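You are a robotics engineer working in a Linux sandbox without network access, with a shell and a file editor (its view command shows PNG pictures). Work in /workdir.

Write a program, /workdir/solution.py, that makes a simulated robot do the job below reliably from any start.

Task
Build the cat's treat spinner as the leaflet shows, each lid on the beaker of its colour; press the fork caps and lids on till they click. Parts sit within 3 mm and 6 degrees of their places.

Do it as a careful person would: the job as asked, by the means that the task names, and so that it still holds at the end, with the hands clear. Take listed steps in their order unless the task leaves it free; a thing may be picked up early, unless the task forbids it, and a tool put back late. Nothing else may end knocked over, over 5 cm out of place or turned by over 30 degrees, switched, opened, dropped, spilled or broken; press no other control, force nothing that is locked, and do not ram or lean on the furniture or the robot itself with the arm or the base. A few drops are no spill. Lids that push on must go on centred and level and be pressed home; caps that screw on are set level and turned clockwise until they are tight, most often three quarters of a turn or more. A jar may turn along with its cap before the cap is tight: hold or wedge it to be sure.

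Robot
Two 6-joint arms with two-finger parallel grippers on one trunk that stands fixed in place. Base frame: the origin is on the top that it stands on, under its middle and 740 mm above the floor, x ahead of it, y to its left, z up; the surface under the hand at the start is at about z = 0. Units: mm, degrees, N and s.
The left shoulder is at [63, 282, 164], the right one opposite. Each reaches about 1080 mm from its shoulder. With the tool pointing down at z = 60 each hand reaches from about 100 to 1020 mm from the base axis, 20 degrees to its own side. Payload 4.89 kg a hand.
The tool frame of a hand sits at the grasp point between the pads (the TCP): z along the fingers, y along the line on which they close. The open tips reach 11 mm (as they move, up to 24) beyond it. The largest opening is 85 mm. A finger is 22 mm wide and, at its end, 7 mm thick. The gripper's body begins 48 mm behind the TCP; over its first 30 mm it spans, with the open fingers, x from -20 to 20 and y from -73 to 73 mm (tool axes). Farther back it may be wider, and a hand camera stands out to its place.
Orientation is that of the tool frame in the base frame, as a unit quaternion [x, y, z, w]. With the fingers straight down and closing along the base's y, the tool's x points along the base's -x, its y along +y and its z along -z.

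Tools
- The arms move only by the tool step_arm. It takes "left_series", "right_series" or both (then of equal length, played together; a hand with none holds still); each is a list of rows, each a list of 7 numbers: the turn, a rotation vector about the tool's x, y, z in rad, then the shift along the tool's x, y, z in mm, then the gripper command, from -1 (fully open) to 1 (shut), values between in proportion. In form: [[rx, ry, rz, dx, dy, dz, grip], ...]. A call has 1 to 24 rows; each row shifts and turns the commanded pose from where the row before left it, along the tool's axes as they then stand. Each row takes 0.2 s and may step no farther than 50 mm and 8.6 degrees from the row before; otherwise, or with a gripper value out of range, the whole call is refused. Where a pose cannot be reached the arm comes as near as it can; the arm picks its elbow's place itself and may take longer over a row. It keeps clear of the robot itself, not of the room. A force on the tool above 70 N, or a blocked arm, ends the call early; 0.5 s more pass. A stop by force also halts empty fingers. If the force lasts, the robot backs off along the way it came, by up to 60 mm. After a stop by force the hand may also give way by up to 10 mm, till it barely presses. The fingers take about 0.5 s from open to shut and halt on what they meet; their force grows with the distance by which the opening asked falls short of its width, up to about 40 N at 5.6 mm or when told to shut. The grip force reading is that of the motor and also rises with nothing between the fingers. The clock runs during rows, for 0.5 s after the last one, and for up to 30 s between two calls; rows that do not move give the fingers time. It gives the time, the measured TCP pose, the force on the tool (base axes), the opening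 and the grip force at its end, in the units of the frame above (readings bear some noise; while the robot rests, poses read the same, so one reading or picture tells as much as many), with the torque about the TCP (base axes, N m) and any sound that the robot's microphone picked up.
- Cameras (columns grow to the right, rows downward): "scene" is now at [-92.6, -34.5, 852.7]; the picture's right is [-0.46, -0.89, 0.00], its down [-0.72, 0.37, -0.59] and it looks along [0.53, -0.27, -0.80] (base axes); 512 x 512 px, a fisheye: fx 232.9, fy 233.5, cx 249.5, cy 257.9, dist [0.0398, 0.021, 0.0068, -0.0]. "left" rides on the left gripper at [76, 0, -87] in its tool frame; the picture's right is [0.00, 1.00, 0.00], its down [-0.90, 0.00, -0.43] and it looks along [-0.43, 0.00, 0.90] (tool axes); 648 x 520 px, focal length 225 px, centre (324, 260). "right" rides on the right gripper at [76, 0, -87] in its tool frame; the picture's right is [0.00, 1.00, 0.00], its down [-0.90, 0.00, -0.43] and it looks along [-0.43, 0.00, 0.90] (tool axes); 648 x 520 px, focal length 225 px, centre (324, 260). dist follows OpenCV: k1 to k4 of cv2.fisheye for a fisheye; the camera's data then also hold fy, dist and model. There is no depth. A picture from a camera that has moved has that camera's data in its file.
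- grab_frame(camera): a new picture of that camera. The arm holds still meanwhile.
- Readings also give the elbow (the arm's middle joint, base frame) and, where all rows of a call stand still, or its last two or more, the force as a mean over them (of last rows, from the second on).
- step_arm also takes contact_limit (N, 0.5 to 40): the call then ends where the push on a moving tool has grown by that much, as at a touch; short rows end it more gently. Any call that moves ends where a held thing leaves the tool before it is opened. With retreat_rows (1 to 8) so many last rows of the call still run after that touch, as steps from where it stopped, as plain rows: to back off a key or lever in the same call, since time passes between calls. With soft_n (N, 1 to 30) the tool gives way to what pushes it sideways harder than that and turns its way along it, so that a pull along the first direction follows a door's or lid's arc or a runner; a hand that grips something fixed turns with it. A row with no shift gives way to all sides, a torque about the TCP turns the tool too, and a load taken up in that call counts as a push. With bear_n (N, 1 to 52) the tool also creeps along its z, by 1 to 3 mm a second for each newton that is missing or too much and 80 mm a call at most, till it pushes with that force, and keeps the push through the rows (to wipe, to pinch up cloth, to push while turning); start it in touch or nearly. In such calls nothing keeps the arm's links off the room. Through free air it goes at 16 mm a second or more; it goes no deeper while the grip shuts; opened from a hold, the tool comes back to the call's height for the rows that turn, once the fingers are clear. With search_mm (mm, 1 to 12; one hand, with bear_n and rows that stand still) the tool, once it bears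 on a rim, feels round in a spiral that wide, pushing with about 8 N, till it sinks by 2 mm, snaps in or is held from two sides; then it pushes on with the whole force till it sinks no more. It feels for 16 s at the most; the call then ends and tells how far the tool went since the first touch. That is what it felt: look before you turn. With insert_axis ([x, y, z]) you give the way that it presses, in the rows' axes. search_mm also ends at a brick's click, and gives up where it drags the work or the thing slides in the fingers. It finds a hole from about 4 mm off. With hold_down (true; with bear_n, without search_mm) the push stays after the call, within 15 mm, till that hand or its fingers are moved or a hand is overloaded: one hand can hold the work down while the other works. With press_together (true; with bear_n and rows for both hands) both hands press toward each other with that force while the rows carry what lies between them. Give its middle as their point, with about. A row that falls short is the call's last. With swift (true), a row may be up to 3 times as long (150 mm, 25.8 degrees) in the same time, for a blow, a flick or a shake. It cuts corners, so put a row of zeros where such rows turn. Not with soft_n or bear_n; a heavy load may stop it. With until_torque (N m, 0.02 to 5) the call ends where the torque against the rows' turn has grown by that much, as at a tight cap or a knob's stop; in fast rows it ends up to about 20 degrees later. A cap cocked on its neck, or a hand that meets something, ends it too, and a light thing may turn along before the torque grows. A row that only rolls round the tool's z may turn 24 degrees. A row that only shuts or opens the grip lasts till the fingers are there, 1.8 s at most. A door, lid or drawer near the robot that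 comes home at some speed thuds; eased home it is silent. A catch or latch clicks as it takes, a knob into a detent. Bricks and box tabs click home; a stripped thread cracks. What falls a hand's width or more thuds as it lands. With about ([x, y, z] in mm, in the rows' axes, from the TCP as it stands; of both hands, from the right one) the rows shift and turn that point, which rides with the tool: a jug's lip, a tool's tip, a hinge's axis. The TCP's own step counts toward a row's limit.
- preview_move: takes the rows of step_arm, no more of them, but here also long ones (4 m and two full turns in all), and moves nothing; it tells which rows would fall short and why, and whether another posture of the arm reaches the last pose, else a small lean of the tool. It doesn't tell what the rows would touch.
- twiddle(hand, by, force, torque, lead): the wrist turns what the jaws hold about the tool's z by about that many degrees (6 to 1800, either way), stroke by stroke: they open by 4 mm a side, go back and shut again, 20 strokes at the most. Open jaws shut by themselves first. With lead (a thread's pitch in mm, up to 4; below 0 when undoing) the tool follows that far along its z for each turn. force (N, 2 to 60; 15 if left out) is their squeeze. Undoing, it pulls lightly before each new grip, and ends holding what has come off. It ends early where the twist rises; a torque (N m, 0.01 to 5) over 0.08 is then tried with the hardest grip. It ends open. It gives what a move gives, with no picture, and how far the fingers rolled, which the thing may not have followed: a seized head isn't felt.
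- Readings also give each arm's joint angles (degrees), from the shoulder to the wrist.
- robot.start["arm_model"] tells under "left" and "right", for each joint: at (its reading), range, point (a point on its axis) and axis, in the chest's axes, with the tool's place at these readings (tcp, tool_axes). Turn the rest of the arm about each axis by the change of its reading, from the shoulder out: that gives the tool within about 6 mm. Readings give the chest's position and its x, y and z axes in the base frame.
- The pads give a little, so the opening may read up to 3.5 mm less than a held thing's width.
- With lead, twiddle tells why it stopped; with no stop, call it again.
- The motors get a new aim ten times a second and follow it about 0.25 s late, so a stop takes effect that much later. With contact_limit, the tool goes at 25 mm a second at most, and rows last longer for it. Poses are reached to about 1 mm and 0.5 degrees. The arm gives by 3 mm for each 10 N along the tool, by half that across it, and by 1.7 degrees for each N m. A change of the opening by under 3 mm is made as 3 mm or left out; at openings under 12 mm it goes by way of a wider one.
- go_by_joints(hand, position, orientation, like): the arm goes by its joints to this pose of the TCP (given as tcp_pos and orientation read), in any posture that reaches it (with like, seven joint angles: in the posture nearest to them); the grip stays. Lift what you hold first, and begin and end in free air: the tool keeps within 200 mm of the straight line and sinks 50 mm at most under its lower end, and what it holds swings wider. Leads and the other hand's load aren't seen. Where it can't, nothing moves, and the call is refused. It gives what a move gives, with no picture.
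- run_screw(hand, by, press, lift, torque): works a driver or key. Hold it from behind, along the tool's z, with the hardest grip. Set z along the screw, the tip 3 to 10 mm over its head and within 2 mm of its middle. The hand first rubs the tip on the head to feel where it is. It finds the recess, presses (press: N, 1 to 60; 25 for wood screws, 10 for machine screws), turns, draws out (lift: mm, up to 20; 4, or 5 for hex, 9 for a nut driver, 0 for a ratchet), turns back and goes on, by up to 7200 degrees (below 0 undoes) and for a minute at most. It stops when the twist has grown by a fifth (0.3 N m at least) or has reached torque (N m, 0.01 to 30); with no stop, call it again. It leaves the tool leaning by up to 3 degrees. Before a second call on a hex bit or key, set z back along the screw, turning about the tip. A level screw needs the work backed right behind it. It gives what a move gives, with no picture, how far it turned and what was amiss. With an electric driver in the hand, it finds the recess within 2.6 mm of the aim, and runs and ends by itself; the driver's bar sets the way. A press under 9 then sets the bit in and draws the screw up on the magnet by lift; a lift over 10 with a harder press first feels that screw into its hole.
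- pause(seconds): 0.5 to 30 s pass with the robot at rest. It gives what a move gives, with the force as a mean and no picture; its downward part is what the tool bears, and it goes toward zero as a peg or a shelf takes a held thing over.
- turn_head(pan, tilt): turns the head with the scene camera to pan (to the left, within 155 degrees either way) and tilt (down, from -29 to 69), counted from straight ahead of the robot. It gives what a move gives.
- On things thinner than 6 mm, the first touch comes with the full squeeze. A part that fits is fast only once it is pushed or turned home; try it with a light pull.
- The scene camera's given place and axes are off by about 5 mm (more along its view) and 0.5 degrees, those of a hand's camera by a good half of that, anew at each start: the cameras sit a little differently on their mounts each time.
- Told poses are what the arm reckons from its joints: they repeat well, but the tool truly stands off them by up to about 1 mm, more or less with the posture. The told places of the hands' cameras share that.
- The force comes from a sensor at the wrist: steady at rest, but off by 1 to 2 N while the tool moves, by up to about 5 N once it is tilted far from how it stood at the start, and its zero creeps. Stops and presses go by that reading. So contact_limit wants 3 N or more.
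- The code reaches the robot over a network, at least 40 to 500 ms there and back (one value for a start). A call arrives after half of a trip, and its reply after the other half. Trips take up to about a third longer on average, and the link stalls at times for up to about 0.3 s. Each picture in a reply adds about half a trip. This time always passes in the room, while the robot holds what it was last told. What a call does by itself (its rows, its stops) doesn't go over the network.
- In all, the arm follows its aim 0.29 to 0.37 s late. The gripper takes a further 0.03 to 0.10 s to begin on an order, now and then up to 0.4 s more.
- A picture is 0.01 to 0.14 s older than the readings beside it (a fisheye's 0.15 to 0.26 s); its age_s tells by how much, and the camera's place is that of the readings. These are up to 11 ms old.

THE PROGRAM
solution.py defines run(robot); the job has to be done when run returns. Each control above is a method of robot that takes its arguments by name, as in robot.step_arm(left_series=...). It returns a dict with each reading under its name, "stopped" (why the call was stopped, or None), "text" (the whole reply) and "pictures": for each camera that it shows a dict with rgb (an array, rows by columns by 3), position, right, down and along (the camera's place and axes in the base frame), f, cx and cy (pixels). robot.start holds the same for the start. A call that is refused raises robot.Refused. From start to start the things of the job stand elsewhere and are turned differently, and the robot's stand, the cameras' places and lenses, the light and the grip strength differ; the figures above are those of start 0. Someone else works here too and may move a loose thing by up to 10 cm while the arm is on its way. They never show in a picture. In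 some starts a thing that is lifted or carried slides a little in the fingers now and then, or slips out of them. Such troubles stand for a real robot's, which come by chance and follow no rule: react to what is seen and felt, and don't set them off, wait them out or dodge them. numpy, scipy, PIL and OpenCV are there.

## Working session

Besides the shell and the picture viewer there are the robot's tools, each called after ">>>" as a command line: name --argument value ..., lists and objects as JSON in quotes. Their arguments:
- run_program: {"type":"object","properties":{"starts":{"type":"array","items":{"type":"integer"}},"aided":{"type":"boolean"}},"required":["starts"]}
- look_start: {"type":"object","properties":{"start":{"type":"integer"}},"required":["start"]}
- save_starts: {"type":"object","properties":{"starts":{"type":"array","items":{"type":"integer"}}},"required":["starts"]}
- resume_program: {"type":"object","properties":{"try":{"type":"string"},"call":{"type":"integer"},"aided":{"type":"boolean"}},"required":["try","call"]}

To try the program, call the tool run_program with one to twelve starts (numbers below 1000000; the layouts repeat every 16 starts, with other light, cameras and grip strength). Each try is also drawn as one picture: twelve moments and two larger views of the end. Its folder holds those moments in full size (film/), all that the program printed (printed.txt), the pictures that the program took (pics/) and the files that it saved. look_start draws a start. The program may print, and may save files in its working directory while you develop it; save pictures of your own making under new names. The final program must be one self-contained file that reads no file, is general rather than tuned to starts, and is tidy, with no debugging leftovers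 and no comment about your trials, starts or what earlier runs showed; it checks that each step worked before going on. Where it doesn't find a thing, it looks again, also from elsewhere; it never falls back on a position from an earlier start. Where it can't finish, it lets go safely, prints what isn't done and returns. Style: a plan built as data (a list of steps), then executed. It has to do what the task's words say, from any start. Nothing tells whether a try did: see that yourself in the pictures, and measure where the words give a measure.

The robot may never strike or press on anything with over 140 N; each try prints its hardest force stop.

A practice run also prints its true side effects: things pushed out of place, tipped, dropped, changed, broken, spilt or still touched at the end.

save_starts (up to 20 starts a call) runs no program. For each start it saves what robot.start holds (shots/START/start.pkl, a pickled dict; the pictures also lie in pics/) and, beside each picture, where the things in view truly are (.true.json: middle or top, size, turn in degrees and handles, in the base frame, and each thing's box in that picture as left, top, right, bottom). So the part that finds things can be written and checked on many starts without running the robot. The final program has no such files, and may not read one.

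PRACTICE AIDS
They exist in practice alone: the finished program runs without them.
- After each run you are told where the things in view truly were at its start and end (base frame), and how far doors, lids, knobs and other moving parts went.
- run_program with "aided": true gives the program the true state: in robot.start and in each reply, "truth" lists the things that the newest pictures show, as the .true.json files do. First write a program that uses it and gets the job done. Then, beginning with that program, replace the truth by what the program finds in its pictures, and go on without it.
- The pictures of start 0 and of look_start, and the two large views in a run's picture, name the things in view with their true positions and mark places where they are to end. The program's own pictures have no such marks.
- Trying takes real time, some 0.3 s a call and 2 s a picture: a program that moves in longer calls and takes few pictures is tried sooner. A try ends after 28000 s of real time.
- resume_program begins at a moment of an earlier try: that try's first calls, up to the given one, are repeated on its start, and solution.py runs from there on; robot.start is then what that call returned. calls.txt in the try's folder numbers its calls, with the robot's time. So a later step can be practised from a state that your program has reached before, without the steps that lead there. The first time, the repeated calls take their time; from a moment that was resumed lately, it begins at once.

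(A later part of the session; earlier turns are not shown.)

```bash
cd /workdir; cat dev/src/46_world.py dev/src/30_shapes.py
```

```text
# ---------------------------------------------------------------- what stands where

TABLE_LENGTH, TABLE_DEPTH, LEFT_WALL_GAP = 1400.0, 850.0, 170.0
SURE, LIKELY, GONE = 0.62, 0.45, 0.3
NEARLY_FLAT, IN_SEAT = np.array([20, 20, 1.0, 0.15, 0.15, 20]), np.array([0.6, 0.6, 8, 2, 2, 2])


def tilt_of(pose):
    return angle_between(pose[:3, 2], UP)


def levelled(pose):
    return flat(pose[0, 3], pose[1, 3], yaw_of(pose))


class World:
    """The table and the things on it, as far as the pictures have shown them."""

    def __init__(self):
        self.things = make_things()
        self.base = self.things[0]
        self.mounts = {hand: np.eye(4) for hand in HANDS}
        self.far, self.left, self.measured = 2000.0, 2000.0, False

    def known(self, *skip):
        return [t for t in self.things if t.pose is not None and t not in skip]

    def lost(self):
        return [t for t in self.things if t.pose is None and t.seat is None]

    def loose(self):
        return [t for t in self.known() if t.seat is None]

    def built_in(self):
        return [t for t in self.things if t.seat is not None]

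    def part_in(self, seat):
        return next((t for t in self.things if t.seat is seat), None)

    def group(self, thing):
        """The thing with all that moves with it."""
        return [thing] + (self.built_in() if thing is self.base else [])

    def put(self, thing, pose):
        thing.pose = pose
        for part in self.group(thing)[1:]:
            part.pose = None if pose is None else pose @ part.seat

    def lose(self, thing):
        thing.near = thing.middle
        self.put(thing, None)

    def blocks(self, *skip):
        walls = [Block(shift(x=self.far + 100), np.array([100, 3000, 3000]), 0.0),
                 Block(shift(y=self.left + LEFT_WALL_GAP + 100), np.array([3000, 100, 3000]), 0.0)]
        return walls + [block for thing in self.known(*skip) for block in thing.blocks()]

    def bounds(self):
        return np.array([self.far - TABLE_DEPTH, self.left - TABLE_LENGTH]), np.array([self.far, self.left])

    def measure_table(self, views):
        """Find the table's far and left edges, beyond which the walls stand."""
        along, across = np.arange(450.0, 1100, 4), np.arange(0.0, 1, 0.01)
        strips = [np.dstack(np.broadcast_arrays(along[:, None], 1000 * across - 550, 0)),
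                  np.dstack(np.broadcast_arrays(450 * across + 130, along[:, None], 0))]
        edges = []
        for points in strips:
            pixels = [view.project(points) for view in views]
            seen = [view.sees(p) for view, p in zip(views, pixels)]
            wood = sum(s * (1 - v.paint("bare", p)) for v, p, s in zip(views, pixels, seen))
            share = np.percentile(wood / np.maximum(sum(seen), 1), 75, axis=1)
            edges.append(along[np.cumsum(share - 0.5).argmax()])
        (self.far, self.left), self.measured = edges, True
        for view in views:
            view.keep_to_table(*self.bounds())

    def search(self, views, middle=None, span=None, passes=((SURE, False), (LIKELY, True))):
        """Look for the lost things: on the whole table, or within a span of a place. Each pass
        tells the evidence needed and whether things may rest in unusual ways."""
        low, high = self.bounds()
        if middle is not None:
            low, high = np.maximum(low, middle[:2] - span), np.minimum(high, middle[:2] + span)
        if (high - low).min() < 4 * CELL:
            return
        votes = Votes(views, low, high)
        for needed, anyhow in passes:
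            for name in dict.fromkeys(t.name for t in self.lost()):
                lost = [t for t in self.lost() if t.name == name]
                for pose in self._candidates(votes, lost[0], len(lost), anyhow):
                    if lost and self._confirm(views, lost[0], pose, needed):
                        lost.pop(0)

    def _probes(self, thing):
        if thing is not self.base:
            return thing.shape.probes()
        parts = self.built_in()
        probes = [(paint, apply(part.seat, points), weight / len(parts))
                  for part in parts for paint, points, weight in part.shape.probes()]
        if not any(part.kind == "upright" for part in parts):
            for spots, weight in (([(3, 8), (-3, 8), (3, -8), (-3, -8)], 1.0),
                                  ([(20, 0), (-20, 0), (0, 26), (0, -26)], -1.0)):
                points = [(x + dx, SOCKETS_Y + dy, BASE_TOP) for x in SOCKETS_X for dx, dy in spots]
                probes.append(("hole", np.array(points), weight))
        return probes

    def _candidates(self, votes, thing, count, anyhow):
        """Fitted poses that the thing may have, the best first: standing on the table as usual,
        or resting anyhow on the table or the base."""
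        shape, probes, guesses = thing.shape, self._probes(thing), []
        grids = votes.grids({paint for paint, _, _ in probes}, self.known(self.base))
        rests = shape.rests if anyhow else shape.rests[:1]
        supports = [0.0, BASE_TOP - 3] if len(rests) > 1 and self.base.pose is not None else [0.0]
        for support, rest in itertools.product(supports, rests):
            poses = [shape.resting(turn("z", yaw) @ rest, support=support) for yaw in shape.yaws]
            guesses += votes.guesses(grids, probes, poses)[:count + 1]
        guesses.sort(key=lambda guess: -guess.score)
        found = [self._try(votes.views, thing, guess.pose) for guess in guesses[:(count + 1) * (1 + 2 * anyhow)]]
        self.put(thing, None)
        return [pose for _, pose in sorted(found, key=lambda entry: -entry[0])]

    def _try(self, views, thing, pose):
        """Fit the thing from a guessed pose, and turned from it; the best evidence and its pose."""
        usual = tilt_of(pose) < 1 and abs(pose[2, 3]) < 1
        spins = [0] if thing.shape.radius > 100 else [0, 45, -45, 90] if usual else [0, 180]
        best, mounts = (0.0, pose), dict(self.mounts)
        for spin in spins:
            middle = apply(best[1], thing.shape.middle)
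            self.put(thing, shift(*middle) @ turn("z", spin) @ shift(*-middle) @ best[1])
            group, scene = self.group(thing), self.known()
            fit(views, [Body(group, shift(*middle), ON_TABLE)], scene, (8, 5, 3), calibrate=thing is self.base)
            if not usual and evidence(views, group, scene)[0] > 0.2:
                self.fit_freely(views, thing)
                self._slide_along(views, thing)
            merit = evidence(views, group, scene)[0] + 0.1 * usual
            self.mounts.update(mounts)
            best = max(best, (merit, thing.pose), key=lambda entry: entry[0])
            if not 0.3 < best[0] < 0.85:
                break
        return best

    def _slide_along(self, views, thing):
        """Where a thing fits only in part, try whether it lies farther along its length."""
        def merit(pose):
            thing.pose = pose
            return evidence(views, [thing], self.known())[0]

        start, length = thing.pose, np.eye(3)[np.ptp(thing.shape.corners, axis=0).argmax()]
        if 0.3 < merit(start) < 0.7 and thing.shape.radius > 40:
            thing.pose = max((start @ shift(*(along * length)) for along in range(-56, 57, 4)), key=merit)
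            self.fit_freely(views, thing)

    def fit_freely(self, views, thing):
        """Fit a thing that may lie or lean anyhow; lay it flat where it is nearly so."""
        fit(views, [loose(thing, ANYHOW)], self.known(), (7, 5, 3, 2))
        up = thing.pose[2, :3]
        axis = np.eye(3)[np.abs(up).argmax()] * np.sign(up[np.abs(up).argmax()])
        if thing.kind in ("beaker", "lid") and abs(up[2]) < 0.7:
            axis = unit(up * (1, 1, 0))
        lean = np.cross(thing.pose[:3, :3] @ axis, UP)
        laid = thing.shape.resting(twist(np.r_[0, 0, 0, np.degrees(lean)]) @ thing.pose, *thing.middle[:2])
        if angle_between(up, axis) < 4 and abs((laid - thing.pose)[2, 3]) < 4:
            thing.pose = laid
            fit(views, [loose(thing)], self.known(), (3, 2))

    def _confirm(self, views, thing, pose, needed):
        self.put(thing, pose)
        free = all(block_distance(thing.middle, b) > 2 for other in self.known(*self.group(thing))
                   for b in other.blocks()) or thing is self.base
        if free and thing is self.base:
            fit(views, [Body(self.group(thing), shift(*thing.middle), ON_TABLE)], self.known(),
                calibrate=not self.built_in())
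        merit, count = evidence(views, self.group(thing), self.known())
        if not (free and merit > needed and count > 20):
            self.put(thing, None)
            return False
        flipped = thing.pose @ shift(*thing.shape.middle) @ turn("x", 180) @ shift(*-thing.shape.middle)
        if len(thing.shape.marks):
            gain = mark_contrast(views, thing, flipped) - mark_contrast(views, thing, thing.pose)
            thing.pose = flipped if gain > (0.25 if thing.kind == "lid" else 0.1) else thing.pose
        return True

    def calibrate(self, views):
        """Fit the cameras' mounts and all loose things together."""
        things = [t for t in self.known() if t.kind != "leaflet" and t.seat is None]
        fit(views, [loose(t) for t in things], self.known(), (4, 3, 2, 2), calibrate=True)

    def track(self, views, thing):
        """Fit a thing anew. False, leaving it as it was, if the last view does not show it there."""
        before, group, slack = thing.pose, self.group(thing), ON_TABLE
        if thing is self.base:
            self.put(thing, levelled(before))
            slack = NEARLY_FLAT
        elif thing.kind == "lid" and tilt_of(before) < 5:
            slack = ON_TABLE * (1, 1, 1, 1, 1, 0)
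        fit(views, [Body(group, shift(*thing.middle), slack)], self.known(), (9, 5, 3, 2))
        merit, count = evidence(views[-1:], group, self.known())
        there = merit > LIKELY and count > 12
        if not there:
            self.put(thing, before)
        return there

    def missed(self, views, *skip):
        """The loose things near the camera which these pictures should show but do not."""
        gone = []
        for thing in self.loose():
            near = [view for view in views if np.linalg.norm(thing.middle - view.pose[:3, 3]) < 400]
            if near and thing not in skip and thing.kind != "leaflet":
                merit, count = evidence(near, self.group(thing), self.known())
                if merit < GONE and count > 30 and not self.track(near, thing):
                    gone.append(thing)
        return gone

    def sits(self, views, thing):
        """Whether the pictures show a built-in part in its seat."""
        self.track(views, self.base)
        seat = thing.pose = self.base.pose @ thing.seat
        fit(views, [Body([thing], shift(*thing.middle), IN_SEAT)], self.known(), (8, 5, 3, 2))
        off, merit = untwist(inverse(seat) @ thing.pose), evidence(views, [thing], self.known())[0]
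        thing.pose = seat
        return (merit > GONE and off[2] < 4 and np.linalg.norm(off[:2]) < 3
                and np.linalg.norm(off[3:5]) < min(6, 180 / thing.shape.radius))

    def crowding(self, thing, within=45):
        """The loose parts near a thing, the nearest first."""
        gaps = {other: min(block_distance(apply(other.pose, other.shape.outline()), b).min() for b in thing.blocks())
                for other in self.loose() if other is not thing and other.kind not in ("base", "leaflet")}
        return sorted((other for other in gaps if gaps[other] < within), key=gaps.get)

    def leaning_on(self, thing):
        """The loose parts that rest on this one."""
        return [other for other in self.crowding(thing, 5) if np.abs(other.pose[2, :3]).max() < 0.998]
# ---------------------------------------------------------------- the things and their shapes

COLOURS = ("red", "yellow", "blue")
SOCKETS_X, SOCKETS_Y, RECESS_Y = 86.1 * np.array([-1.5, -0.5, 0.5, 1.5]), 30.0, -46.0
BASE_TOP, PIN_HEIGHT = 27.0, 56.0
ALL_FACES, MOST_FACES = ("side", "top", "bottom"), 34


def oblong(length, width, x=0.0, y=0.0):
    return np.array([(-1, -1), (1, -1), (1, 1), (-1, 1)]) * (length / 2, width / 2) + (x, y)


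def circle(radius, corners=24):
    angles = np.arange(corners) * 2 * np.pi / corners
    return radius * np.c_[np.cos(angles), np.sin(angles)]


class Prism:
    """A convex outline drawn up along z, with a paint on some of its faces.

    Its edges are rows of a point, the edge's direction and, for both faces that meet there, the
    normal (zero if unpainted) and the way into the face. A clockwise outline makes a hole.
    """

    def __init__(self, outline, low, high, paint, faces=ALL_FACES, pose=np.eye(4)):
        here = np.c_[outline, np.zeros(len(outline))]
        spans = np.roll(here, -1, 0) - here
        along = unit(spans)
        out = np.cross(along, UP)
        side, top, bottom = (float(face in faces) for face in ALL_FACES)
        rows = []
        for i, corner in enumerate(here):
            rows += self._edge(corner + high * UP, spans[i], side * out[i], top * UP, -UP, -out[i])
            rows += self._edge(corner + low * UP, spans[i], side * out[i], -bottom * UP, UP, -out[i])
            rows += self._edge(corner + low * UP, (high - low) * UP, side * out[i],
                               side * out[i - 1], along[i], -along[i - 1])
        rotation, origin = pose[:3, :3], pose[:3, 3]
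        self.paint, self.edges = paint, np.array(rows) @ rotation.T
        self.edges[:, 0] += origin
        self.corners = apply(pose, np.vstack([here + low * UP, here + high * UP]))
        normals = np.vstack([out, UP, -UP]) @ rotation.T
        offsets = np.r_[dot(out, here), high, -low] + normals @ origin
        self.planes = np.resize(np.c_[normals, offsets], (MOST_FACES, 4))

    @staticmethod
    def _edge(start, span, *faces):
        length = np.linalg.norm(span)
        count = int(np.clip(length / 3 if length < 60 else length / 12, 1, 16))
        return [(start + span * (k + 1) / (count + 1), span / length, *faces) for k in range(count)]


class Shape:
    """What a kind of thing looks like, the room it takes up, and the ways in which it can rest.

    Its marks tell its two ends apart: rows of a face's normal and of two points on that face that
    differ in tone.
    """

    def __init__(self, prisms, blocks, rests, yaws, marks=()):
        self.marks = np.array(marks, float).reshape(-1, 3, 3)
        self.prisms, self.blocks, self.rests, self.yaws = prisms, blocks, rests, yaws
        self.edges = np.vstack([p.edges for p in prisms])
        self.edge_paints = np.concatenate([[p.paint] * len(p.edges) for p in prisms])
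        self.planes = np.array([p.planes for p in prisms])
        self.paints = np.array([p.paint for p in prisms])
        self.corners = np.vstack([p.corners for p in prisms])
        self.middle = (self.corners.min(0) + self.corners.max(0)) / 2
        self.radius = np.linalg.norm(self.corners - self.middle, axis=1).max()

    def probes(self):
        """Points just within the shape, which show its paints, and points just outside it, which
        do not: a list of (paint, points, weight)."""
        groups, depth = [], 2.0 + self.radius / 60
        paints = sorted(set(self.paints) - {"white"})
        for paint in paints:
            edges = self.edges[self.edge_paints == paint]
            out = unit(edges[:, 2] + edges[:, 3])
            around = edges[:, 0] + 2.2 * depth * out
            gap = np.min([block_distance(around, block) for block in self.blocks], axis=0)
            groups += [(paint, edges[:, 0] - depth * out, 1 / len(paints)),
                       (paint, around[gap > depth], -1 / len(paints))]
        return groups

    def outline(self, count=60):
        """Some points that span the shape."""
        points = np.vstack([self.corners, self.edges[:, 0]])
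        chosen = [0]
        gaps = np.full(len(points), np.inf)
        while len(chosen) < count:
            gaps = np.minimum(gaps, np.linalg.norm(points - points[chosen[-1]], axis=1))
            chosen.append(gaps.argmax())
        return points[chosen]

    def hits(self, eye, rays):
        """At which multiple of its length each ray enters each prism; infinite where it misses."""
        speed = np.einsum("pk,sfk->psf", rays, self.planes[..., :3])
        times = (self.planes[..., 3] - self.planes[..., :3] @ eye) / np.where(speed, speed, 1e-12)
        enters = np.where(speed < 0, times, -np.inf).max(2)
        leaves = np.where(speed >= 0, times, np.inf).min(2)
        return np.where((enters < leaves) & (leaves > 0), enters, np.inf)

    def resting(self, rotation, x=0.0, y=0.0, support=0.0):
        """The pose with this rotation that has the middle over x, y and stands on the support."""
        place = np.array([x, y, 0]) - rotation[:3, :3] @ self.middle
        place[2] = support - (self.corners @ rotation[2, :3]).min()
        return frame(rotation[:3, :3], place)


def slab(length, width, low, high, rounding=0.0):
    return Block(shift(z=(low + high) / 2), np.array([length, width, high - low]) / 2, rounding)


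def beaker_shape(colour):
    axle = shift(z=PIN_HEIGHT) @ turn("y", 90)
    prisms = [Prism(circle(25), 0, 79, "bare", ("side", "bottom")),
              Prism(circle(25, 32), 79, 80, "white", ("top",)),
              Prism(circle(22, 32)[::-1], 79, 80, "white", ("top",)),
              Prism(circle(25.6), 48, 64, colour, ("side",))]
    for end in (axle, turn("z", 180) @ axle):
        prisms += [Prism(circle(6.5, 12), 25, 33, colour, pose=end),
                   Prism(circle(4, 12), 33, 41, colour, pose=end)]
    blocks = [slab(50, 50, 0, 80, 25), slab(83, 12, PIN_HEIGHT - 6, PIN_HEIGHT + 6)]
    lying = [turn("x", 90) @ turn("z", roll) for roll in (-28, 0, 28)]
    return Shape(prisms, blocks, [np.eye(4)] + lying + [turn("x", 180)], range(0, 180, 10))


def recess_marks(outline, mouth, depth, span):
    """Marks on the wall and the floor of a recess, which goes in from a height by a signed depth."""
    way = np.sign(depth) * UP
    inward = np.cross(UP, unit(np.c_[np.roll(outline, -1, 0) - outline, np.zeros(len(outline))]))
    corners = np.c_[(np.roll(outline, -1, 0) + outline) / 2, np.full(len(outline), mouth + depth)]
    return [(unit(across - 0.7 * way), corner - span * way, corner + span * across)
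            for corner, across in zip(corners, inward)]


def cap_shape():
    rests = [np.eye(4), turn("x", 90), turn("y", 90)]
    return Shape([Prism(oblong(23.5, 36.8), 0, 17, "dark")], [slab(23.5, 36.8, 0, 17)], rests,
                 range(0, 180, 15), recess_marks(oblong(18, 30.5), 0, 6, 2.5))


def lid_shape(colour):
    marks = recess_marks(circle(25.4), 0, 7.3, 1.3) + recess_marks(circle(25.4), 16, -5, 1.3)
    return Shape([Prism(circle(28.4, 32), 0, 16, colour)], [slab(56.8, 56.8, 0, 16, 28.4)],
                 [np.eye(4), turn("x", 90)], range(0, 180, 15), marks)


def trough_shape():
    outline = np.vstack([oblong(197, 50), oblong(200, 47)])[[0, 1, 5, 6, 2, 3, 7, 4]]
    prisms = [Prism(outline, 0, 22, "teal"), Prism(oblong(195, 45)[::-1], 21, 22, "white", ("top",))]
    return Shape(prisms, [slab(200, 50, 0, 22)], [np.eye(4), turn("x", 90)], range(0, 180, 5))


def upright_shape():
    prisms = [Prism(oblong(18, 30), 0, 95, "light")]
    prisms += [Prism(oblong(18, 10.4, 0, y), 95, 113, "light") for y in (-9.8, 9.8)]
    prisms += [Prism(oblong(18, 9.2, -104)[::-1], 8, 9, "white", ("top",), turn("z", yaw) @ turn("y", 90))
               for yaw in (0, 180)]
    rests = [np.eye(4), turn("x", 90), turn("y", 90), turn("x", 180)]
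    marks = [((side, 0, 0), (9 * side, 0, z), (9 * side, y, z))
             for side in (-1, 1) for y in (-10, 10) for z in (100, 104, 108)]
    marks += [(UP, (x, 0, 113), (x, y, 113)) for x in (-4, 0, 4) for y in (-10, 10)]
    return Shape(prisms, [slab(18, 30, 0, 113)], rests, range(0, 180, 12), marks)


def base_shape():
    outlines = [oblong(320, 170), oblong(202, 52, 0, RECESS_Y)[::-1]]
    outlines += [oblong(18.5, 30.4, x, SOCKETS_Y)[::-1] for x in SOCKETS_X]
    prisms = [Prism(outline, 0, BASE_TOP, "bright", ("top",)) for outline in outlines]
    return Shape(prisms, [slab(320, 170, 0, BASE_TOP)], [np.eye(4)], range(0, 360, 3))


def leaflet_shape():
    sheet = shift(y=-96.5) @ turn("x", -26.8)
    blocks = [Block(sheet @ shift(0, 30, 148.5), np.array([210, 30, 148.5]), 0.0),
              Block(shift(0, 55, 100), np.array([210, 45, 100]), 0.0), slab(420, 193, 0, 6)]
    prisms = [Prism(oblong(420, 3, 0, 1.5), 0, 297, "bare", pose=sheet),
              Prism(oblong(420, 193), 0, 2, "bare")]
    return Shape(prisms, blocks, [np.eye(4)], range(0, 360, 3))


class Thing:
    """Something on the table. Its pose is None while it is not found, and near tells where it was
    lost; its seat is its pose on the base once it is built in."""

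    def __init__(self, kind, shape, colour=None):
        self.kind, self.shape, self.colour = kind, shape, colour
        self.name = f"{colour} {kind}" if colour else kind
        self.pose = self.near = self.seat = None

    @property
    def middle(self):
        return apply(self.pose, self.shape.middle)

    def blocks(self):
        return [Block(self.pose @ b.pose, b.half, b.rounding) for b in self.shape.blocks]


def make_things():
    upright, cap = upright_shape(), cap_shape()
    things = [Thing("base", base_shape()), Thing("leaflet", leaflet_shape()),
              Thing("trough", trough_shape())]
    things += [Thing("lid", lid_shape(colour), colour) for colour in COLOURS]
    things += [Thing("beaker", beaker_shape(colour), colour) for colour in COLOURS]
    return things + [Thing("upright", upright) for _ in range(4)] + [Thing("cap", cap) for _ in range(4)]
```

```bash
cd /workdir; cat dev/src/40_view.py dev/src/42_fit.py dev/src/44_find.py; cat dev/x_log.py; cat dev/build.py dev/ed.py
```

```text
# ---------------------------------------------------------------- pictures

CAMERA_MOUNT = twist(np.array([76.35, 0.0, -86.6, -19.99, -19.99, 88.36]))
GRIPPER_ROW, MASK_STEP = 424, 4
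FULL_PAINT, TONE_STEPS = 256, 64  # The maps of a picture are kept as whole numbers, to save memory.


def ramp(values, zero, one, most=1):
    return np.clip((values - zero) / (one - zero), 0, most)


def wood_nearby(colours, wood):
    """The colour of the wood round each pixel, as a smooth map."""
    def spread(image):
        small = cv2.resize(image.astype(np.float32), None, fx=0.125, fy=0.125,
                           interpolation=cv2.INTER_AREA)
        return cv2.resize(cv2.GaussianBlur(small, (0, 0), 3), wood.shape[::-1])

    usual = np.median(colours[wood], axis=0)
    return (spread(colours * wood[..., None]) + 0.05 * usual) / (spread(wood) + 0.05)[..., None]


def paint_maps(rgb, clear):
    """How much each pixel looks like each paint, judged against the wood of the table."""
    logs = np.log(cv2.GaussianBlur(rgb, (0, 0), 0.7) + 8)
    colours = np.dstack([logs[..., 0] - logs[..., 1], logs[..., 2] - logs[..., 1], logs.mean(2)])
    warm, cool, level = colours.transpose(2, 0, 1)
    wood = clear & (warm > 0.08) & (warm < 0.5) & (cool < -0.1) & (cool > -1.1) & (level > 3.6)
    wood = wood if wood.sum() > 500 else clear
    warm, cool, level = (colours - np.median(colours[wood], axis=0)).transpose(2, 0, 1)
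    wood = wood & (np.abs(cool - 0.3 * level + 0.17) < 0.29) & (np.abs(warm - 0.06) < 0.13)
    ground = wood_nearby(colours, wood if wood.any() else clear)
    warm, cool, level = (colours - ground).transpose(2, 0, 1)
    pale, glare = cool - 0.3 * np.maximum(level, -1.2), 1 + 1.5 * ramp(ground[..., 2], 5.0, 5.33)
    sallow = glare * (pale + np.clip(warm, np.minimum(pale, 0), 0))
    maps = dict(red=ramp(warm, 0.25, 0.55), blue=ramp(cool, 0.5, 0.7) * ramp(warm, -0.25, -0.45),
                teal=ramp(warm, -0.28, -0.48) * ramp(cool, 0.7, 0.55),
                yellow=ramp(sallow, -0.25, -0.58, 5) * ramp(warm, 0.12, 0.05))
    coloured = np.minimum(np.maximum.reduce(list(maps.values())), 1)
    maps["blue"] = np.maximum(maps["blue"], 0.5 * ramp(glare * (cool - warm), 0.4, 1.2) * (1 - coloured))
    other = ramp(np.maximum(pale, -1.5 * warm), 0.06, 0.17)
    dark = ramp(cool - 0.5 * level, 0.3, 0.46) * ramp(level, 0.35, 0.15)
    maps.update(bare=np.maximum(coloured, other), light=other * (1 - coloured) * (1 - dark),
                dark=other * (1 - coloured) * dark, bright=level / 0.45)
    tint = np.dstack([warm + 0.17, 0 * warm, cool - 0.32])
    maps["white"] = (level + tint.min(2) - tint.mean(2)) / 0.3
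    around = cv2.morphologyEx(np.ascontiguousarray(level), cv2.MORPH_CLOSE, np.ones((25, 25)))
    maps["hole"] = ramp(around - level, 0.35, 0.9) * ramp(cool, 0.25, 0.12) * (1 - coloured)
    return {name: (FULL_PAINT * values).astype(np.int16) for name, values in maps.items()}


class View:
    """A picture from a hand's camera; mounts holds how far each camera is off its told place."""

    def __init__(self, picture, hand, mounts, opening, capsules):
        axes = np.c_[picture["right"], picture["down"], picture["along"]]
        self.told = frame(Rotation.from_matrix(axes).as_matrix(), picture["position"])
        self.tool = self.told @ inverse(CAMERA_MOUNT)
        self.hand, self.mounts, rgb = hand, mounts, picture["rgb"][:GRIPPER_ROW].astype(np.float32)
        self.focal, self.centre = picture["f"], np.array([picture["cx"], picture["cy"]]) - 0.5
        self.clear = self._clear_of_robot(*rgb.shape[:2], opening, capsules)
        self.paints = paint_maps(rgb, self.clear > 0)
        self.tones = (TONE_STEPS * cv2.GaussianBlur(rgb, (0, 0), 0.6)).astype(np.int16)

    @property
    def pose(self):
        return self.told @ self.mounts[self.hand]

    def project(self, points):
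        local = apply(inverse(self.pose), points)
        return self.centre + self.focal * local[..., :2] / np.maximum(local[..., 2:], 1.0)

    def sees(self, pixels):
        """Whether these pixels lie in the picture and show no part of the robot."""
        return sample(self.clear, pixels, cv2.INTER_NEAREST) > 0

    def paint(self, name, pixels):
        return sample(self.paints[name], pixels) / FULL_PAINT

    def tone(self, pixels):
        return sample(self.tones, pixels) / TONE_STEPS

    def homography(self, plane):
        """What takes the points of a plane to pixels; its columns are two steps and an origin."""
        lens = np.array([[self.focal, 0, self.centre[0]], [0, self.focal, self.centre[1]], [0, 0, 1]])
        return lens @ inverse(self.pose)[:3] @ np.vstack([plane, (0, 0, 1)])

    def _clear_of_robot(self, height, width, opening, capsules):
        pixels = np.dstack(np.meshgrid(np.arange(0, width, MASK_STEP), np.arange(0, height, MASK_STEP)))
        slopes = (pixels + (MASK_STEP - 1) / 2 - self.centre) / self.focal
        rays = unit(np.dstack([slopes, np.ones(pixels.shape[:2])])).astype(np.float32)
        balls = [(centre, radius + 8) for start, end, radius in capsules for centre in
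                 np.linspace(start, end, int(2 * np.linalg.norm(end - start) / radius) + 2)]
        centres = apply(inverse(self.pose), [centre for centre, _ in balls])
        tangents = dot(centres, centres) - np.array([radius for _, radius in balls]) ** 2
        near = tangents > 0
        hidden = (rays @ centres[near].T.astype(np.float32) > np.sqrt(tangents[near])).any(2)
        clear = cv2.resize((~hidden).view(np.uint8), (width, height), interpolation=cv2.INTER_NEAREST)
        half, tip = opening / 2, tip_reach(opening)
        pad = [(x, y, z) for x in (-12, 12) for y in (half - 0.5, half + 8) for z in (tip + 1, tip - 38)]
        links = [(x, y, z) for x, sides, z in ((14, (half - 2, half + 24), tip - 40),
                                               (20, (12, 46 + half / 1.5), -62))
                 for x in (-x, x) for y in sides]
        for corners, side in itertools.product((pad, links), (-1, 1)):
            self._blank(clear, apply(self.tool, np.multiply(corners, (1, side, 1))))
        clear[-4:] = clear[:4] = clear[:, :4] = clear[:, -4:] = 0
        return clear

    def keep_to_table(self, low, high):
        """Disregard the pixels that look past the table."""
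        to_table = inverse(self.homography(np.eye(3) * (1, 1, 0))).astype(np.float32)
        rows, columns = (np.arange(count, dtype=np.float32) for count in self.clear.shape)
        x, y, scale = (a * columns + b * rows[:, None] + c for a, b, c in to_table)
        for values, least, most in zip((x, y), low + 8, high - 8):
            self.clear[(values < least * scale) | (values > most * scale)] = 0

    def _blank(self, mask, corners):
        pixels = np.clip(self.project(corners), -2e4, 2e4).round().astype(np.int32)
        cv2.fillConvexPoly(mask, cv2.convexHull(pixels), 0)

    def clear_of(self, things):
        """The pixels that show neither the robot nor these things."""
        clear = self.clear.copy()
        for thing in things:
            for prism in thing.shape.prisms:
                self._blank(clear, apply(thing.pose, prism.corners))
        return cv2.erode(clear, np.ones((5, 5)))


def sample(image, pixels, method=cv2.INTER_LINEAR):
    """The image's values at rows of pixel places."""
    places = np.clip(pixels, -1e4, 1e4).astype(np.float32).reshape(len(pixels), -1, 2)
    values = cv2.remap(image, places, None, method)
    return values.reshape(pixels.shape[:-1] + image.shape[2:])
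# ---------------------------------------------------------------- fitting shapes to pictures

Match = namedtuple("Match", "points slopes misses weights")
Body = namedtuple("Body", "things pivot slack")
ON_TABLE, ANYHOW = np.array([20, 20, 0, 0, 0, 20.0]), np.array([20, 20, 20, 20, 20, 20.0])
MOUNT_SLACK = np.array([4, 4, 4, 0.5, 0.5, 0.5])
SEARCH_STEP, EDGE_SPAN = 0.5, 3


def open_edges(view, thing, scene):
    """The places where the thing's paints should be seen to end: points, paints, pixels, and the
    direction in the picture from outside the paint to inside."""
    edges, eye = thing.shape.edges, view.pose[:3, 3]
    facing = dot(edges[:, 2:4], apply(inverse(thing.pose), eye) - edges[:, :1]) > 0
    border = facing[:, 0] != facing[:, 1]
    edges, paints = edges[border], thing.shape.edge_paints[border]
    inward = np.where(facing[border, :1], edges[:, 4], edges[:, 5]) @ thing.pose[:3, :3].T
    points = apply(thing.pose, edges[:, 0])
    across = unit(np.cross(edges[:, 1] @ thing.pose[:3, :3].T, points - eye))
    across *= np.sign(dot(across, inward))[:, None]
    pixels = view.project(points)
    tangents = view.project(points + 0.1 * edges[:, 1] @ thing.pose[:3, :3].T) - pixels
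    normals = unit(tangents[:, ::-1] * (-1, 1))
    normals *= np.sign(dot(normals, view.project(points + 0.1 * across) - pixels))[:, None]
    if not len(points):
        return points, paints, pixels, normals
    seen = view.sees(pixels + 2 * normals) & view.sees(pixels - 2 * normals)
    gap = 1.5 * np.linalg.norm(points - eye, axis=1, keepdims=True) / view.focal
    for other in scene:
        seen[seen] = ~spoils(other, thing, eye, points[seen], (gap * across)[seen], paints[seen])
    return points[seen], paints[seen], pixels[seen], normals[seen]


def spoils(other, thing, eye, points, inward, paints):
    """Which of a thing's edge points the other thing hides, or backs with a like paint."""
    spoilt = np.zeros(len(points), bool)
    near = np.linalg.norm(np.cross(unit(points - eye), other.middle - eye), axis=1) < other.shape.radius + 4
    if not near.any() or other is thing and other.kind == "base":
        return spoilt
    local, paints = inverse(other.pose), paints[near, None]
    start = apply(local, eye)
    outer, inner = (other.shape.hits(start, apply(local, points[near] + side * inward[near]) - start)
                    for side in (-1, 0 if other is thing else 1))
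    solid = other.shape.paints[None]
    alike = ((solid == paints) | (paints == "bare") | (paints == "bright")
             | (paints == "light") & (solid == "bare")) & (solid != "bright") & (solid != "white")
    nearest = inner if other is thing else np.minimum(outer, inner)
    hidden = nearest < 1 - 2 / np.linalg.norm(points[near] - eye, axis=1, keepdims=True)
    spoilt[near] = (hidden | alike & np.isfinite(outer)).any(1)
    return spoilt


def match_edges(view, thing, scene, reach):
    """For each open edge point, the edge that the picture shows within so many pixels of it."""
    points, paints, pixels, normals = open_edges(view, thing, scene)
    if not len(points):
        return Match(points, points, np.zeros(0), np.zeros(0))
    count = int(reach / SEARCH_STEP) + 1
    offsets = SEARCH_STEP * np.arange(-count - EDGE_SPAN, count + EDGE_SPAN + 1)
    lines = pixels[:, None] + offsets[:, None] * normals[:, None]
    paint = np.zeros(lines.shape[:2], np.float32)
    for name in set(paints):
        paint[paints == name] = view.paint(name, lines[paints == name])
    rise = np.clip(paint[:, 2 * EDGE_SPAN:] - paint[:, :-2 * EDGE_SPAN], 0, 1)
    colours = view.tone(lines)[:, EDGE_SPAN - 1:1 - EDGE_SPAN]
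    change = np.linalg.norm(colours[:, 2:] - colours[:, :-2], axis=2)
    offsets = offsets[EDGE_SPAN:-EDGE_SPAN]
    peaks = (change[:, 1:-1] >= change[:, :-2]) & (change[:, 1:-1] >= change[:, 2:])
    merit = peaks * (rise * np.sqrt(change) / (1 + 0.5 * (offsets / reach) ** 2))[:, 1:-1]
    rows, best = np.arange(len(points)), merit.argmax(1) + 1
    before, peak, after = (change[rows, best + k] for k in (-1, 0, 1))
    fraction = np.clip(0.5 * (before - after) / np.minimum(before - 2 * peak + after, -1e-6), -1, 1)
    weights = (merit.max(1) > 0) * ramp(rise[rows, best], 0.12, 0.5)
    local = apply(inverse(view.pose), points)
    slopes = np.c_[normals, -dot(normals, local[:, :2]) / local[:, 2]] * view.focal / local[:, 2:]
    return Match(points, slopes @ view.pose[:3, :3].T, offsets[best] + SEARCH_STEP * fraction, weights)


def leverage(match, pivot):
    """How many pixels each matched point moves for a twist about the pivot."""
    turning = np.radians(np.cross(match.points - pivot[:3, 3], match.slopes))
    return np.c_[match.slopes @ pivot[:3, :3], turning @ pivot[:3, :3]]


def loose(thing, slack=ON_TABLE):
    return Body([thing], shift(*thing.middle), slack)


def fit(views, bodies, scene, reaches=(6, 4, 2.5, 2), calibrate=False):
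    """Move each body, within its slack, till its edges lie on those of the pictures. With
    calibrate, the cameras' mounts are corrected too. Returns how far each unknown is in doubt."""
    hands = sorted({view.hand for view in views}) if calibrate else []
    slack = np.concatenate([body.slack for body in bodies] + [MOUNT_SLACK] * len(hands))
    moved, stiffness = np.zeros(len(slack)), np.diag(1 / np.maximum(slack, 1e-4) ** 2)
    for reach in reaches:
        tables, misses, weights = [], [], []
        for view, (b, body) in itertools.product(views, enumerate(bodies)):
            for thing in body.things:
                match = match_edges(view, thing, scene, reach)
                table = np.zeros((len(match.points), len(slack) // 6, 6))
                table[:, b] = leverage(match, body.pivot)
                if calibrate:
                    table[:, len(bodies) + hands.index(view.hand)] = -leverage(match, view.pose)
                tables.append(table.reshape(-1, len(slack)))
                misses.append(match.misses)
                weights.append(match.weights)
        table, misses, weights = np.vstack(tables), np.concatenate(misses), np.concatenate(weights)
        change = np.zeros(len(slack))
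        for scale in np.geomspace(reach / 2, reach / 5, 5):
            trusted = table.T * weights / (1 + ((misses - table @ change) / scale) ** 2)
            normal = trusted @ table + stiffness
            change = np.linalg.solve(normal, trusted @ misses - stiffness @ moved)
        moved += change
        steps = [twist(step) for step in change.reshape(-1, 6)]
        for body, step in zip(bodies, steps):
            for thing in body.things:
                thing.pose = body.pivot @ step @ inverse(body.pivot) @ thing.pose
        for hand, step in zip(hands, steps[len(bodies):]):
            views[0].mounts[hand] = views[0].mounts[hand] @ step
    return np.sqrt(np.diag(np.linalg.inv(normal))).reshape(-1, 6)


def evidence(views, things, scene):
    """The share of the things' open edges that the pictures bear out, and how many are open."""
    matches = [match_edges(view, thing, scene, 2.5) for view in views for thing in things]
    borne = np.concatenate([m.weights * ramp(np.abs(m.misses), 2.2, 1.0) for m in matches])
    return borne.sum() / (len(borne) + 2), len(borne)


def mark_contrast(views, thing, pose):
    """How strongly the pictures show the thing's marks where they would be in this pose."""
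    normals, points = thing.shape.marks[:, 0] @ pose[:3, :3].T, apply(pose, thing.shape.marks[:, 1:])
    total, count = 0.0, 1e-3
    for view in views:
        sight, pixels = view.pose[:3, 3] - points[:, 0], view.project(points)
        weights = np.maximum(dot(unit(sight), normals) - 0.3, 0) * view.sees(pixels).all(1)
        weights *= (200 / np.linalg.norm(sight, axis=1)) ** 2
        tones = np.log(view.tone(pixels) + 8)
        total, count = total + np.abs(weights @ (tones[:, 0] - tones[:, 1])).max(), count + weights.sum()
    return total / (count + 0.3)
# ---------------------------------------------------------------- searching the pictures

CELL, LAYER, LAYERS = 4.0, 8.0, 17
AGREEMENT = (0.35, 0.85)
Guess = namedtuple("Guess", "score pose")


class Votes:
    """How far the views agree that a paint fills each cell of a grid over part of the table."""

    def __init__(self, views, low, high):
        self.views, self.low = views, low
        self.size = (LAYERS, *(int(count) for count in np.ceil((high - low) / CELL)))

    def grids(self, paints, hiding):
        """A grid for each paint, from the pixels that none of the hiding things covers."""
        sums = np.zeros((*self.size, len(paints) + 1), np.int16)
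        for view in self.views:
            clear = FULL_PAINT * view.clear_of(hiding).astype(np.int16)
            image = np.dstack([np.minimum(view.paints[paint], clear) for paint in paints] + [clear])
            for k, layer in enumerate(sums):
                plane = np.c_[(0, CELL, 0), (CELL, 0, 0), (*self.low, 3 + LAYER * k)]
                layer += cv2.warpPerspective(image, view.homography(plane), self.size[:0:-1],
                                             flags=cv2.INTER_NEAREST | cv2.WARP_INVERSE_MAP)
        counts = sums[..., -1] / np.float32(FULL_PAINT)
        trust = np.minimum(counts / min(len(self.views), 3), 1)
        return {paint: trust * ramp(sums[..., k] / np.maximum(FULL_PAINT * counts, 1), *AGREEMENT)
                for k, paint in enumerate(paints)}

    def guesses(self, grids, probes, poses):
        """The places where a thing may stand in one of these poses, the best first."""
        pad = int(max(np.abs(apply(np.array(poses), p)[..., :2]).max() for _, p, _ in probes) / CELL) + 2
        grids = {paint: np.pad(grid, ((0, 0), (pad, pad), (pad, pad))) for paint, grid in grids.items()}
        _, rows, columns = self.size
        best, which = np.zeros((rows, columns), np.float32), np.zeros((rows, columns), int)
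        for index, pose in enumerate(poses):
            score = np.zeros_like(best)
            for paint, points, weight in probes:
                cells = np.round((apply(pose, points) - (0, 0, 3)) / (CELL, CELL, LAYER)).astype(int)
                cells = cells[cells[:, 2] < LAYERS] + (pad, pad, 0)
                total = np.zeros_like(best)
                for (i, j, k), count in zip(*np.unique(np.maximum(cells, 0), axis=0, return_counts=True)):
                    total += grids[paint][k, i:i + rows, j:j + columns] * np.float32(count)
                score += total * np.float32(weight / max(len(cells), 1))
            which[score > best] = index
            best = np.maximum(best, score)
        peaks = np.argwhere((best == cv2.dilate(best, np.ones((9, 9)))) & (best > 0.1))
        return [Guess(best[peak], shift(*(self.low + CELL * np.array(peak))) @ poses[which[peak]])
                for peak in sorted(map(tuple, peaks), key=lambda peak: -best[peak])]
import pickle,time,copy,traceback
_B=Builder; _run=run; LOG=[]; TXT=[]; T0=time.time()
NAME={'spinner base':'base','treat trough':'trough','fork cap':'cap'}
def say(*a): TXT.append(' '.join(str(x) for x in a))
def r1(x): return np.round(np.asarray(x,float),1).tolist()
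_print=print
def print(*a): say('!!',*a); _print(*a)
class Spy:
    def __init__(s,robot): s.r=robot; s.start=robot.start; s.Refused=robot.Refused; s.n=0; s.last=robot.start
    def __getattr__(s,name):
        f=getattr(s.r,name)
        def g(**k):
            r=f(**k); s.n+=1
            if name!='preview_move': s.last=r
            if name=='step_arm' and (r['stopped'] or r.get('heard') or 'out of reach' in r['text']):
                h='left' if 'left_series' in k else 'right'
                st=str(r['stopped']); st='touch' if 'as much as was asked' in st else st[:200]
                say('    .' if st=='touch' and not r.get('heard') else '    *',s.n,[(a,b) for a,b in k.items() if 'series' not in a and a!='insert_axis'],st,r.get('heard') or '','F',r[h+'_force'],'w',r[h+'_grip_width'], r['text'][-300:] if 'out of reach' in r['text'] else '')
            if name=='preview_move' and 'fall short' in r['text']: say('    preview',r['text'][:300])
            return r
        return g
def terr(t,truth):
    if t.pose is None or not truth: return None
    C=[x for x in truth if NAME.get(x['name'],x['name'])==t.name]
    if not C: return None
    c=min(C,key=lambda x:np.linalg.norm(t.middle-x['centre']))
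    return r1(t.middle-c['centre']),0 if t.kind=='lid' else r1((yaw_of(t.pose)-c['yaw']+90)%180-90),r1(tilt_of(t.pose)),c['tilt']
class Builder(_B):
    tag=''
    def __init__(s,robot): _B.__init__(s,robot); s.spy=robot; global BB; BB=s
    def state(s):
        W=s.world; h=s.held
        return dict(poses=[None if t.pose is None else t.pose.copy() for t in W.things],seats=[t.seat for t in W.things],mounts=dict(W.mounts),far=W.far,left=W.left,held=h and (h.hand,W.things.index(h.thing),h.grasp,h.width),pans=dict(s.planner.parked),opening=dict(s.rig.opening))
    def look(s,hand,**k):
        st=s.state(); pic=[]; f=s.rig.picture
        s.rig.picture=lambda h:(pic.append(f(h)),pic[0])[1]
        try: v=_B.look(s,hand,**k)
        finally:
            del s.rig.picture
            p=dict(pic[0]); p['rgb']=cv2.imencode('.png',p['rgb'])[1]
            LOG.append(dict(cam=hand,name=s.tag,call=s.spy.n,pic=p,poses={h:s.rig.pose(h) for h in HANDS},opening={h:s.rig.width(h) for h in HANDS},truth=s.spy.last.get('truth'),state=st))
        s.truth=s.spy.last.get('truth'); return v
    def fit_load(s,view,r):
        g=s.held.grasp; _B.fit_load(s,view,r); t=s.held.thing
        say('   load' if r is None else '   ref ',len(LOG),r1(untwist(g@inverse(s.held.grasp))),'ev %.2f/%d'%evidence([view],[t],s.world.known()),terr(t,s.spy.last.get('truth')) or '')
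    def survey(s):
        s.tag='survey'; _B.survey(s); T=[x for e in LOG for x in e['truth'] or []]
        say('survey',len(LOG),'t=%d'%(time.time()-T0),s.world.far,s.world.left,{h:r1(untwist(m)) for h,m in s.world.mounts.items()},'lost',[t.name for t in s.world.lost()])
        if T: say('  ',[(t.name,terr(t,T)) for t in s.world.known() if terr(t,T) and np.abs(terr(t,T)[0]).max()>1.5])
    def examine(s,place):
        s.tag='examine'; say(' examine',r1(place),'pic',len(LOG),'call',s.spy.n); return _B.examine(s,place)
    def build_in(s,step):
        say('STEP',step.part,'call',s.spy.n,'pic',len(LOG),'t=%d'%(time.time()-T0)); STATES[s.spy.n]=s.state(); _B.build_in(s,step)
    def take(s,m):
        s.tag='take'; tool=m.thing.pose@m.grasp; p=m.thing.middle
        say(' take',m.thing.name,r1(p),m.hand,'cost %.1f'%m.cost,'tilt %d/%d'%(angle_between(tool[:3,2],-UP),angle_between(m.grasp[:3,2],-UP)),'park',m.park,'relay '+str(r1(m.goal[:3,3])) if m.goal is not None else '')
        _B.take(s,m); say('   took: moved',r1((m.thing.middle-p)[:2]),'w',s.rig.width(m.hand))
    def aim(s,views,step,spin):
        p=s.world.base.pose; g=_B.aim(s,views,step,spin); b=s.world.base
        say('   aim base',r1(untwist(inverse(p)@b.pose)),'ev %.2f/%d'%evidence(views[-1:],s.world.group(b),s.world.known()),'host',r1((g-b.pose@step.seat)[:2,3]),terr(b,s.truth) or ''); return g
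    def insert(s,step): s.tag='insert'; return _B.insert(s,step)
    def lower(s,goal,depth,force):
        z=_B.lower(s,goal,depth,force); say('   lower',force,'->',r1((s.held.thing.pose-goal)[:3,3]),'clicks',s.rig.clicks); return z
    def release(s):
        s.tag='after'; t=s.held.thing; v=_B.release(s); say('   released',terr(t,s.truth) or ''); return v
    def press(s,t): say('   PRESS'); return _B.press(s,t)
STATES={}
_fit=fit
def fit(views,bodies,scene,*a,**k):
    p=bodies[0].things[0].pose if bodies else None; r=_fit(views,bodies,scene,*a,**k)
    if bodies and bodies[0].slack is IN_SEAT:
        t=bodies[0].things[0]; say('   sits',t.name,r1(untwist(inverse(p)@t.pose)),'ev %.2f/%d'%evidence(views,[t],scene))
    return r
def run(robot):
    try: _run(Spy(robot))
    except Exception: print(traceback.format_exc()[-900:])
    finally:
        say('END t=%d'%(time.time()-T0),'calls',BB.spy.n,'pics',len(LOG),'simtime',BB.rig.reply['time'])
        open('trace.txt','w').write('\n'.join(TXT)+'\n'); pickle.dump((LOG,STATES),open('log.pkl','wb'))
import sys,glob
parts=[open(f).read().rstrip('\n') for f in sorted(glob.glob('/workdir/dev/src/*.py'))]
open('/workdir/dev/lib.py','w').write('\n\n\n'.join(parts)+'\n')
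parts+=[open(f).read().rstrip('\n') for f in sys.argv[1:]]
open('/workdir/solution.py','w').write('\n\n\n'.join(parts)+'\n')
def sub(f,a,b):
    f='/workdir/dev/src/'+f; s=open(f).read(); assert s.count(a)==1,(f,s.count(a),a); open(f,'w').write(s.replace(a,b))
def method(f,name,new):
    """replace a method (4-space def) or function by name"""
    import re
    f='/workdir/dev/src/'+f; s=open(f).read()
    ind='    ' if new.startswith('    ') or not new and ('    def '+name+'(') in s else ''
    m=re.search(r'^'+ind+r'def '+name+r'\(.*?(?=^'+ind+r'(def |@|# ---|class )|^\S|\Z)',s[:],re.S|re.M) if ind else re.search(r'^def '+name+r'\(.*?\n(?=^\S|\Z)',s,re.S|re.M)
    assert m,(f,name)
    tail=m.group(0)[len(m.group(0).rstrip('\n')):]
    open(f,'w').write(s[:m.start()]+(new.rstrip('\n')+tail if new else '')+s[m.end():])
```

```bash
cd /workdir; ls runs | tail -15; ls runs/028_start6; grep -nE "^(STEP| take|!!|END|survey)" runs/028_start6/trace.txt | cut -c1-220 | head -70
```

```text
022_start8
022_start9
023_start15
024_start15
025_start15
026_start15
027_start13
028_start1
028_start13
028_start14
028_start15
028_start4
028_start5
028_start6
028_start7
calls.txt
film
film.png
log.pkl
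pics
printed.txt
solution.py
trace.txt
1:survey 14 t=107 786.0 642.0 {'left': [0.4, 0.8, 1.8, 0.0, 0.4, 0.1], 'right': [3.1, 0.2, -1.2, 0.0, 0.1, -0.3]} lost []
3:STEP trough call 34 pic 14 t=107
4: take trough [333.3, 275.3, 11.0] right cost 0.7 tilt 0/0 park (0, 230, 580) 
15:STEP upright call 58 pic 20 t=156
16: take upright [482.0, 7.6, 56.5] right cost 0.3 tilt 0/0 park (0, 230, 580) 
29:STEP upright call 82 pic 26 t=207
30: take upright [417.2, 195.3, 56.5] right cost 0.3 tilt 0/0 park (0, 230, 580) 
43:STEP upright call 105 pic 32 t=259
44: take upright [557.2, 343.1, 56.5] left cost 0.7 tilt 0/0 park (0, 360, 400) 
57:STEP upright call 129 pic 38 t=309
58: take upright [202.0, 334.5, 56.5] left cost 2.9 tilt 29/29 park (0, 360, 400) 
70:STEP red beaker call 153 pic 44 t=358
71: take red beaker [476.5, -78.4, 40.0] left cost 0.3 tilt 0/0 park (0, 360, 400) 
82:STEP yellow beaker call 176 pic 50 t=410
83: take yellow beaker [356.5, -295.9, 40.0] left cost 0.6 tilt 0/0 park (-25, 360, 400) 
94:STEP blue beaker call 199 pic 56 t=455
95: take blue beaker [486.0, -242.4, 40.0] left cost 0.2 tilt 0/0 park (-25, 360, 400) 
106:STEP cap call 221 pic 62 t=494
107: take cap [424.4, 377.4, 8.5] left cost 0.3 tilt 0/0 park (-25, 360, 400) 
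119:STEP cap call 244 pic 68 t=533
120: take cap [241.3, 499.3, 8.5] left cost 2.6 tilt 29/29 park (-25, 360, 400) 
132:STEP cap call 267 pic 74 t=571
133: take cap [75.2, 286.3, 8.5] left cost 5.8 tilt 44/45 park (-25, 360, 400) 
146:STEP cap call 294 pic 80 t=624
147: take cap [63.3, 69.0, 8.5] right cost 6.4 tilt 29/29 park (-50, 360, 400) 
153:!! cap: the right arm did not get to [ 92.  40. 232.]
154: take cap [63.3, 69.0, 8.5] right cost 7.2 tilt 29/29 park (-50, 360, 400) 
160:!! cap: the right arm did not get to [ 86.  39. 185.]
161: take cap [63.3, 69.0, 8.5] right cost 9.6 tilt 29/29 park (-50, 360, 400) 
167:!! cap: the right arm did not get to [ 90. -37. 333.]
168: take cap [63.3, 69.0, 8.5] right cost 11.2 tilt 29/29 park (-50, 360, 400) 
174:!! cap: the right arm did not get to [ 85.  39. 184.]
175: take cap [63.3, 69.0, 8.5] right cost 13.6 tilt 29/29 park (-50, 360, 400) 
181:!! cap: the right arm did not get to [ 90. -37. 333.]
182: take cap [63.3, 69.0, 8.5] right cost 15.2 tilt 29/29 park (-50, 360, 400) 
188:!! cap: the right arm did not get to [ 85.  39. 184.]
189: take cap [63.3, 69.0, 8.5] right cost 17.6 tilt 29/29 park (-50, 360, 400) 
195:!! cap: the right arm did not get to [ 90. -37. 333.]
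196: take cap [63.3, 69.0, 8.5] right cost 19.2 tilt 29/29 park (-50, 360, 400) 
202:!! cap: the right arm did not get to [ 85.  39. 184.]
203: take cap [63.3, 69.0, 8.5] right cost 21.6 tilt 29/29 park (-50, 360, 400) 
209:!! cap: the right arm did not get to [ 90. -37. 333.]
210: take cap [63.3, 69.0, 8.5] right cost 23.2 tilt 29/29 park (-50, 360, 400) 
216:!! cap: the right arm did not get to [ 85.  39. 184.]
217: take cap [63.3, 69.0, 8.5] right cost 25.6 tilt 29/29 park (-50, 360, 400) 
223:!! cap: the right arm did not get to [ 90. -37. 333.]
224: take cap [63.3, 69.0, 8.5] right cost 27.2 tilt 29/29 park (-50, 360, 400) 
230:!! cap: the right arm did not get to [ 85.  39. 184.]
231: take cap [63.3, 69.0, 8.5] right cost 29.6 tilt 29/29 park (-50, 360, 400) 
237:!! cap: the right arm did not get to [ 90. -37. 333.]
238: take cap [63.3, 69.0, 8.5] right cost 31.2 tilt 29/29 park (-50, 360, 400) 
244:!! cap: the right arm did not get to [ 85.  39. 184.]
245: take cap [63.3, 69.0, 8.5] right cost 33.6 tilt 29/29 park (-50, 360, 400) 
251:!! cap: the right arm did not get to [ 90. -37. 333.]
252: take cap [63.3, 69.0, 8.5] right cost 35.2 tilt 29/29 park (-50, 360, 400) 
258:!! cap: the right arm did not get to [ 85.  39. 184.]
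259: take cap [63.3, 69.0, 8.5] right cost 37.6 tilt 29/29 park (-50, 360, 400) 
265:!! cap: the right arm did not get to [ 90. -37. 333.]
266: take cap [63.3, 69.0, 8.5] right cost 39.2 tilt 29/29 park (-50, 360, 400) 
272:!! cap: the right arm did not get to [ 85.  39. 184.]
273: take cap [63.3, 69.0, 8.5] right cost 41.6 tilt 29/29 park (-50, 360, 400) 
279:!! cap: the right arm did not get to [ 90. -37. 333.]
280: take cap [63.3, 69.0, 8.5] right cost 43.2 tilt 29/29 park (-50, 360, 400) 
286:!! cap: the right arm did not get to [ 85.  39. 184.]
287:!! Stopped: the cap could not be built in. Not built in: cap, red lid, yellow lid, blue lid.
288:END t=679 calls 317 pics 80 simtime 526.8
```

```bash
cd /workdir; sed -n 146,167p runs/028_start6/trace.txt | cut -c1-520; tail -25 runs/028_start6/calls.txt | cut -c1-200 | head -12; ls runs/028_start6/film
```

```text
STEP cap call 294 pic 80 t=624
 take cap [63.3, 69.0, 8.5] right cost 6.4 tilt 29/29 park (-50, 360, 400) 
    * 296 [] None  F [-0.3, -0.6, -0.4] w 50.8 as far as the arm can: row 15 (row 15: the arm would meet the other arm; short by 37.0 mm and 6.0 degrees)
right joints allow a turn about the tool's z of: [190.0, -150.0]
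chest position: [-0.1, 0.1, 164.2]
chest axes: [[1.0, 0.0, 0.0], [0.0, 1.0, 0.0], [0.0, 0.0, 1.0]]
head pan, tilt: [-20.8, 62.9]
!! cap: the right arm did not get to [ 92.  40. 232.]
 take cap [63.3, 69.0, 8.5] right cost 7.2 tilt 29/29 park (-50, 360, 400) 
    * 297 [] None  F [0.1, -0.2, -0.4] w 50.8 d as far as the arm can: row 1 (row 1: the arm would meet the other arm; short by 10.0 mm and 7.0 degrees)
right joints allow a turn about the tool's z of: [190.0, -150.0]
chest position: [-0.1, 0.1, 164.2]
chest axes: [[1.0, 0.0, 0.0], [0.0, 1.0, 0.0], [0.0, 0.0, 1.0]]
head pan, tilt: [-20.8, 62.9]
!! cap: the right arm did not get to [ 86.  39. 185.]
 take cap [63.3, 69.0, 8.5] right cost 9.6 tilt 29/29 park (-50, 360, 400) 
    * 298 [] None  F [0.2, -0.4, -0.7] w 50.8 d as far as the arm can: row 1 (row 1: the arm would meet the other arm; short by 44.0 mm and 6.0 degrees)
right joints allow a turn about the tool's z of: [190.0, -150.0]
chest position: [-0.1, 0.1, 164.2]
chest axes: [[1.0, 0.0, 0.0], [0.0, 1.0, 0.0], [0.0, 0.0, 1.0]]
head pan, tilt: [-20.8, 62.9]
!! cap: the right arm did not get to [ 90. -37. 333.]
293 471.1 s step_arm
294 471.4 s grab_frame
295 476.9 s step_arm
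296 481.9 s step_arm
297 484.2 s step_arm
298 485.9 s step_arm
299 488.3 s step_arm
300 489.9 s step_arm
301 492.2 s step_arm
302 494.1 s step_arm
303 496.5 s step_arm
304 498.3 s step_arm
00_0s.png
01_23s.png
02_63s.png
03_93s.png
04_118s.png
05_152s.png
06_180s.png
07_227s.png
08_282s.png
09_351s.png
10_434s.png
11_527s.png
```

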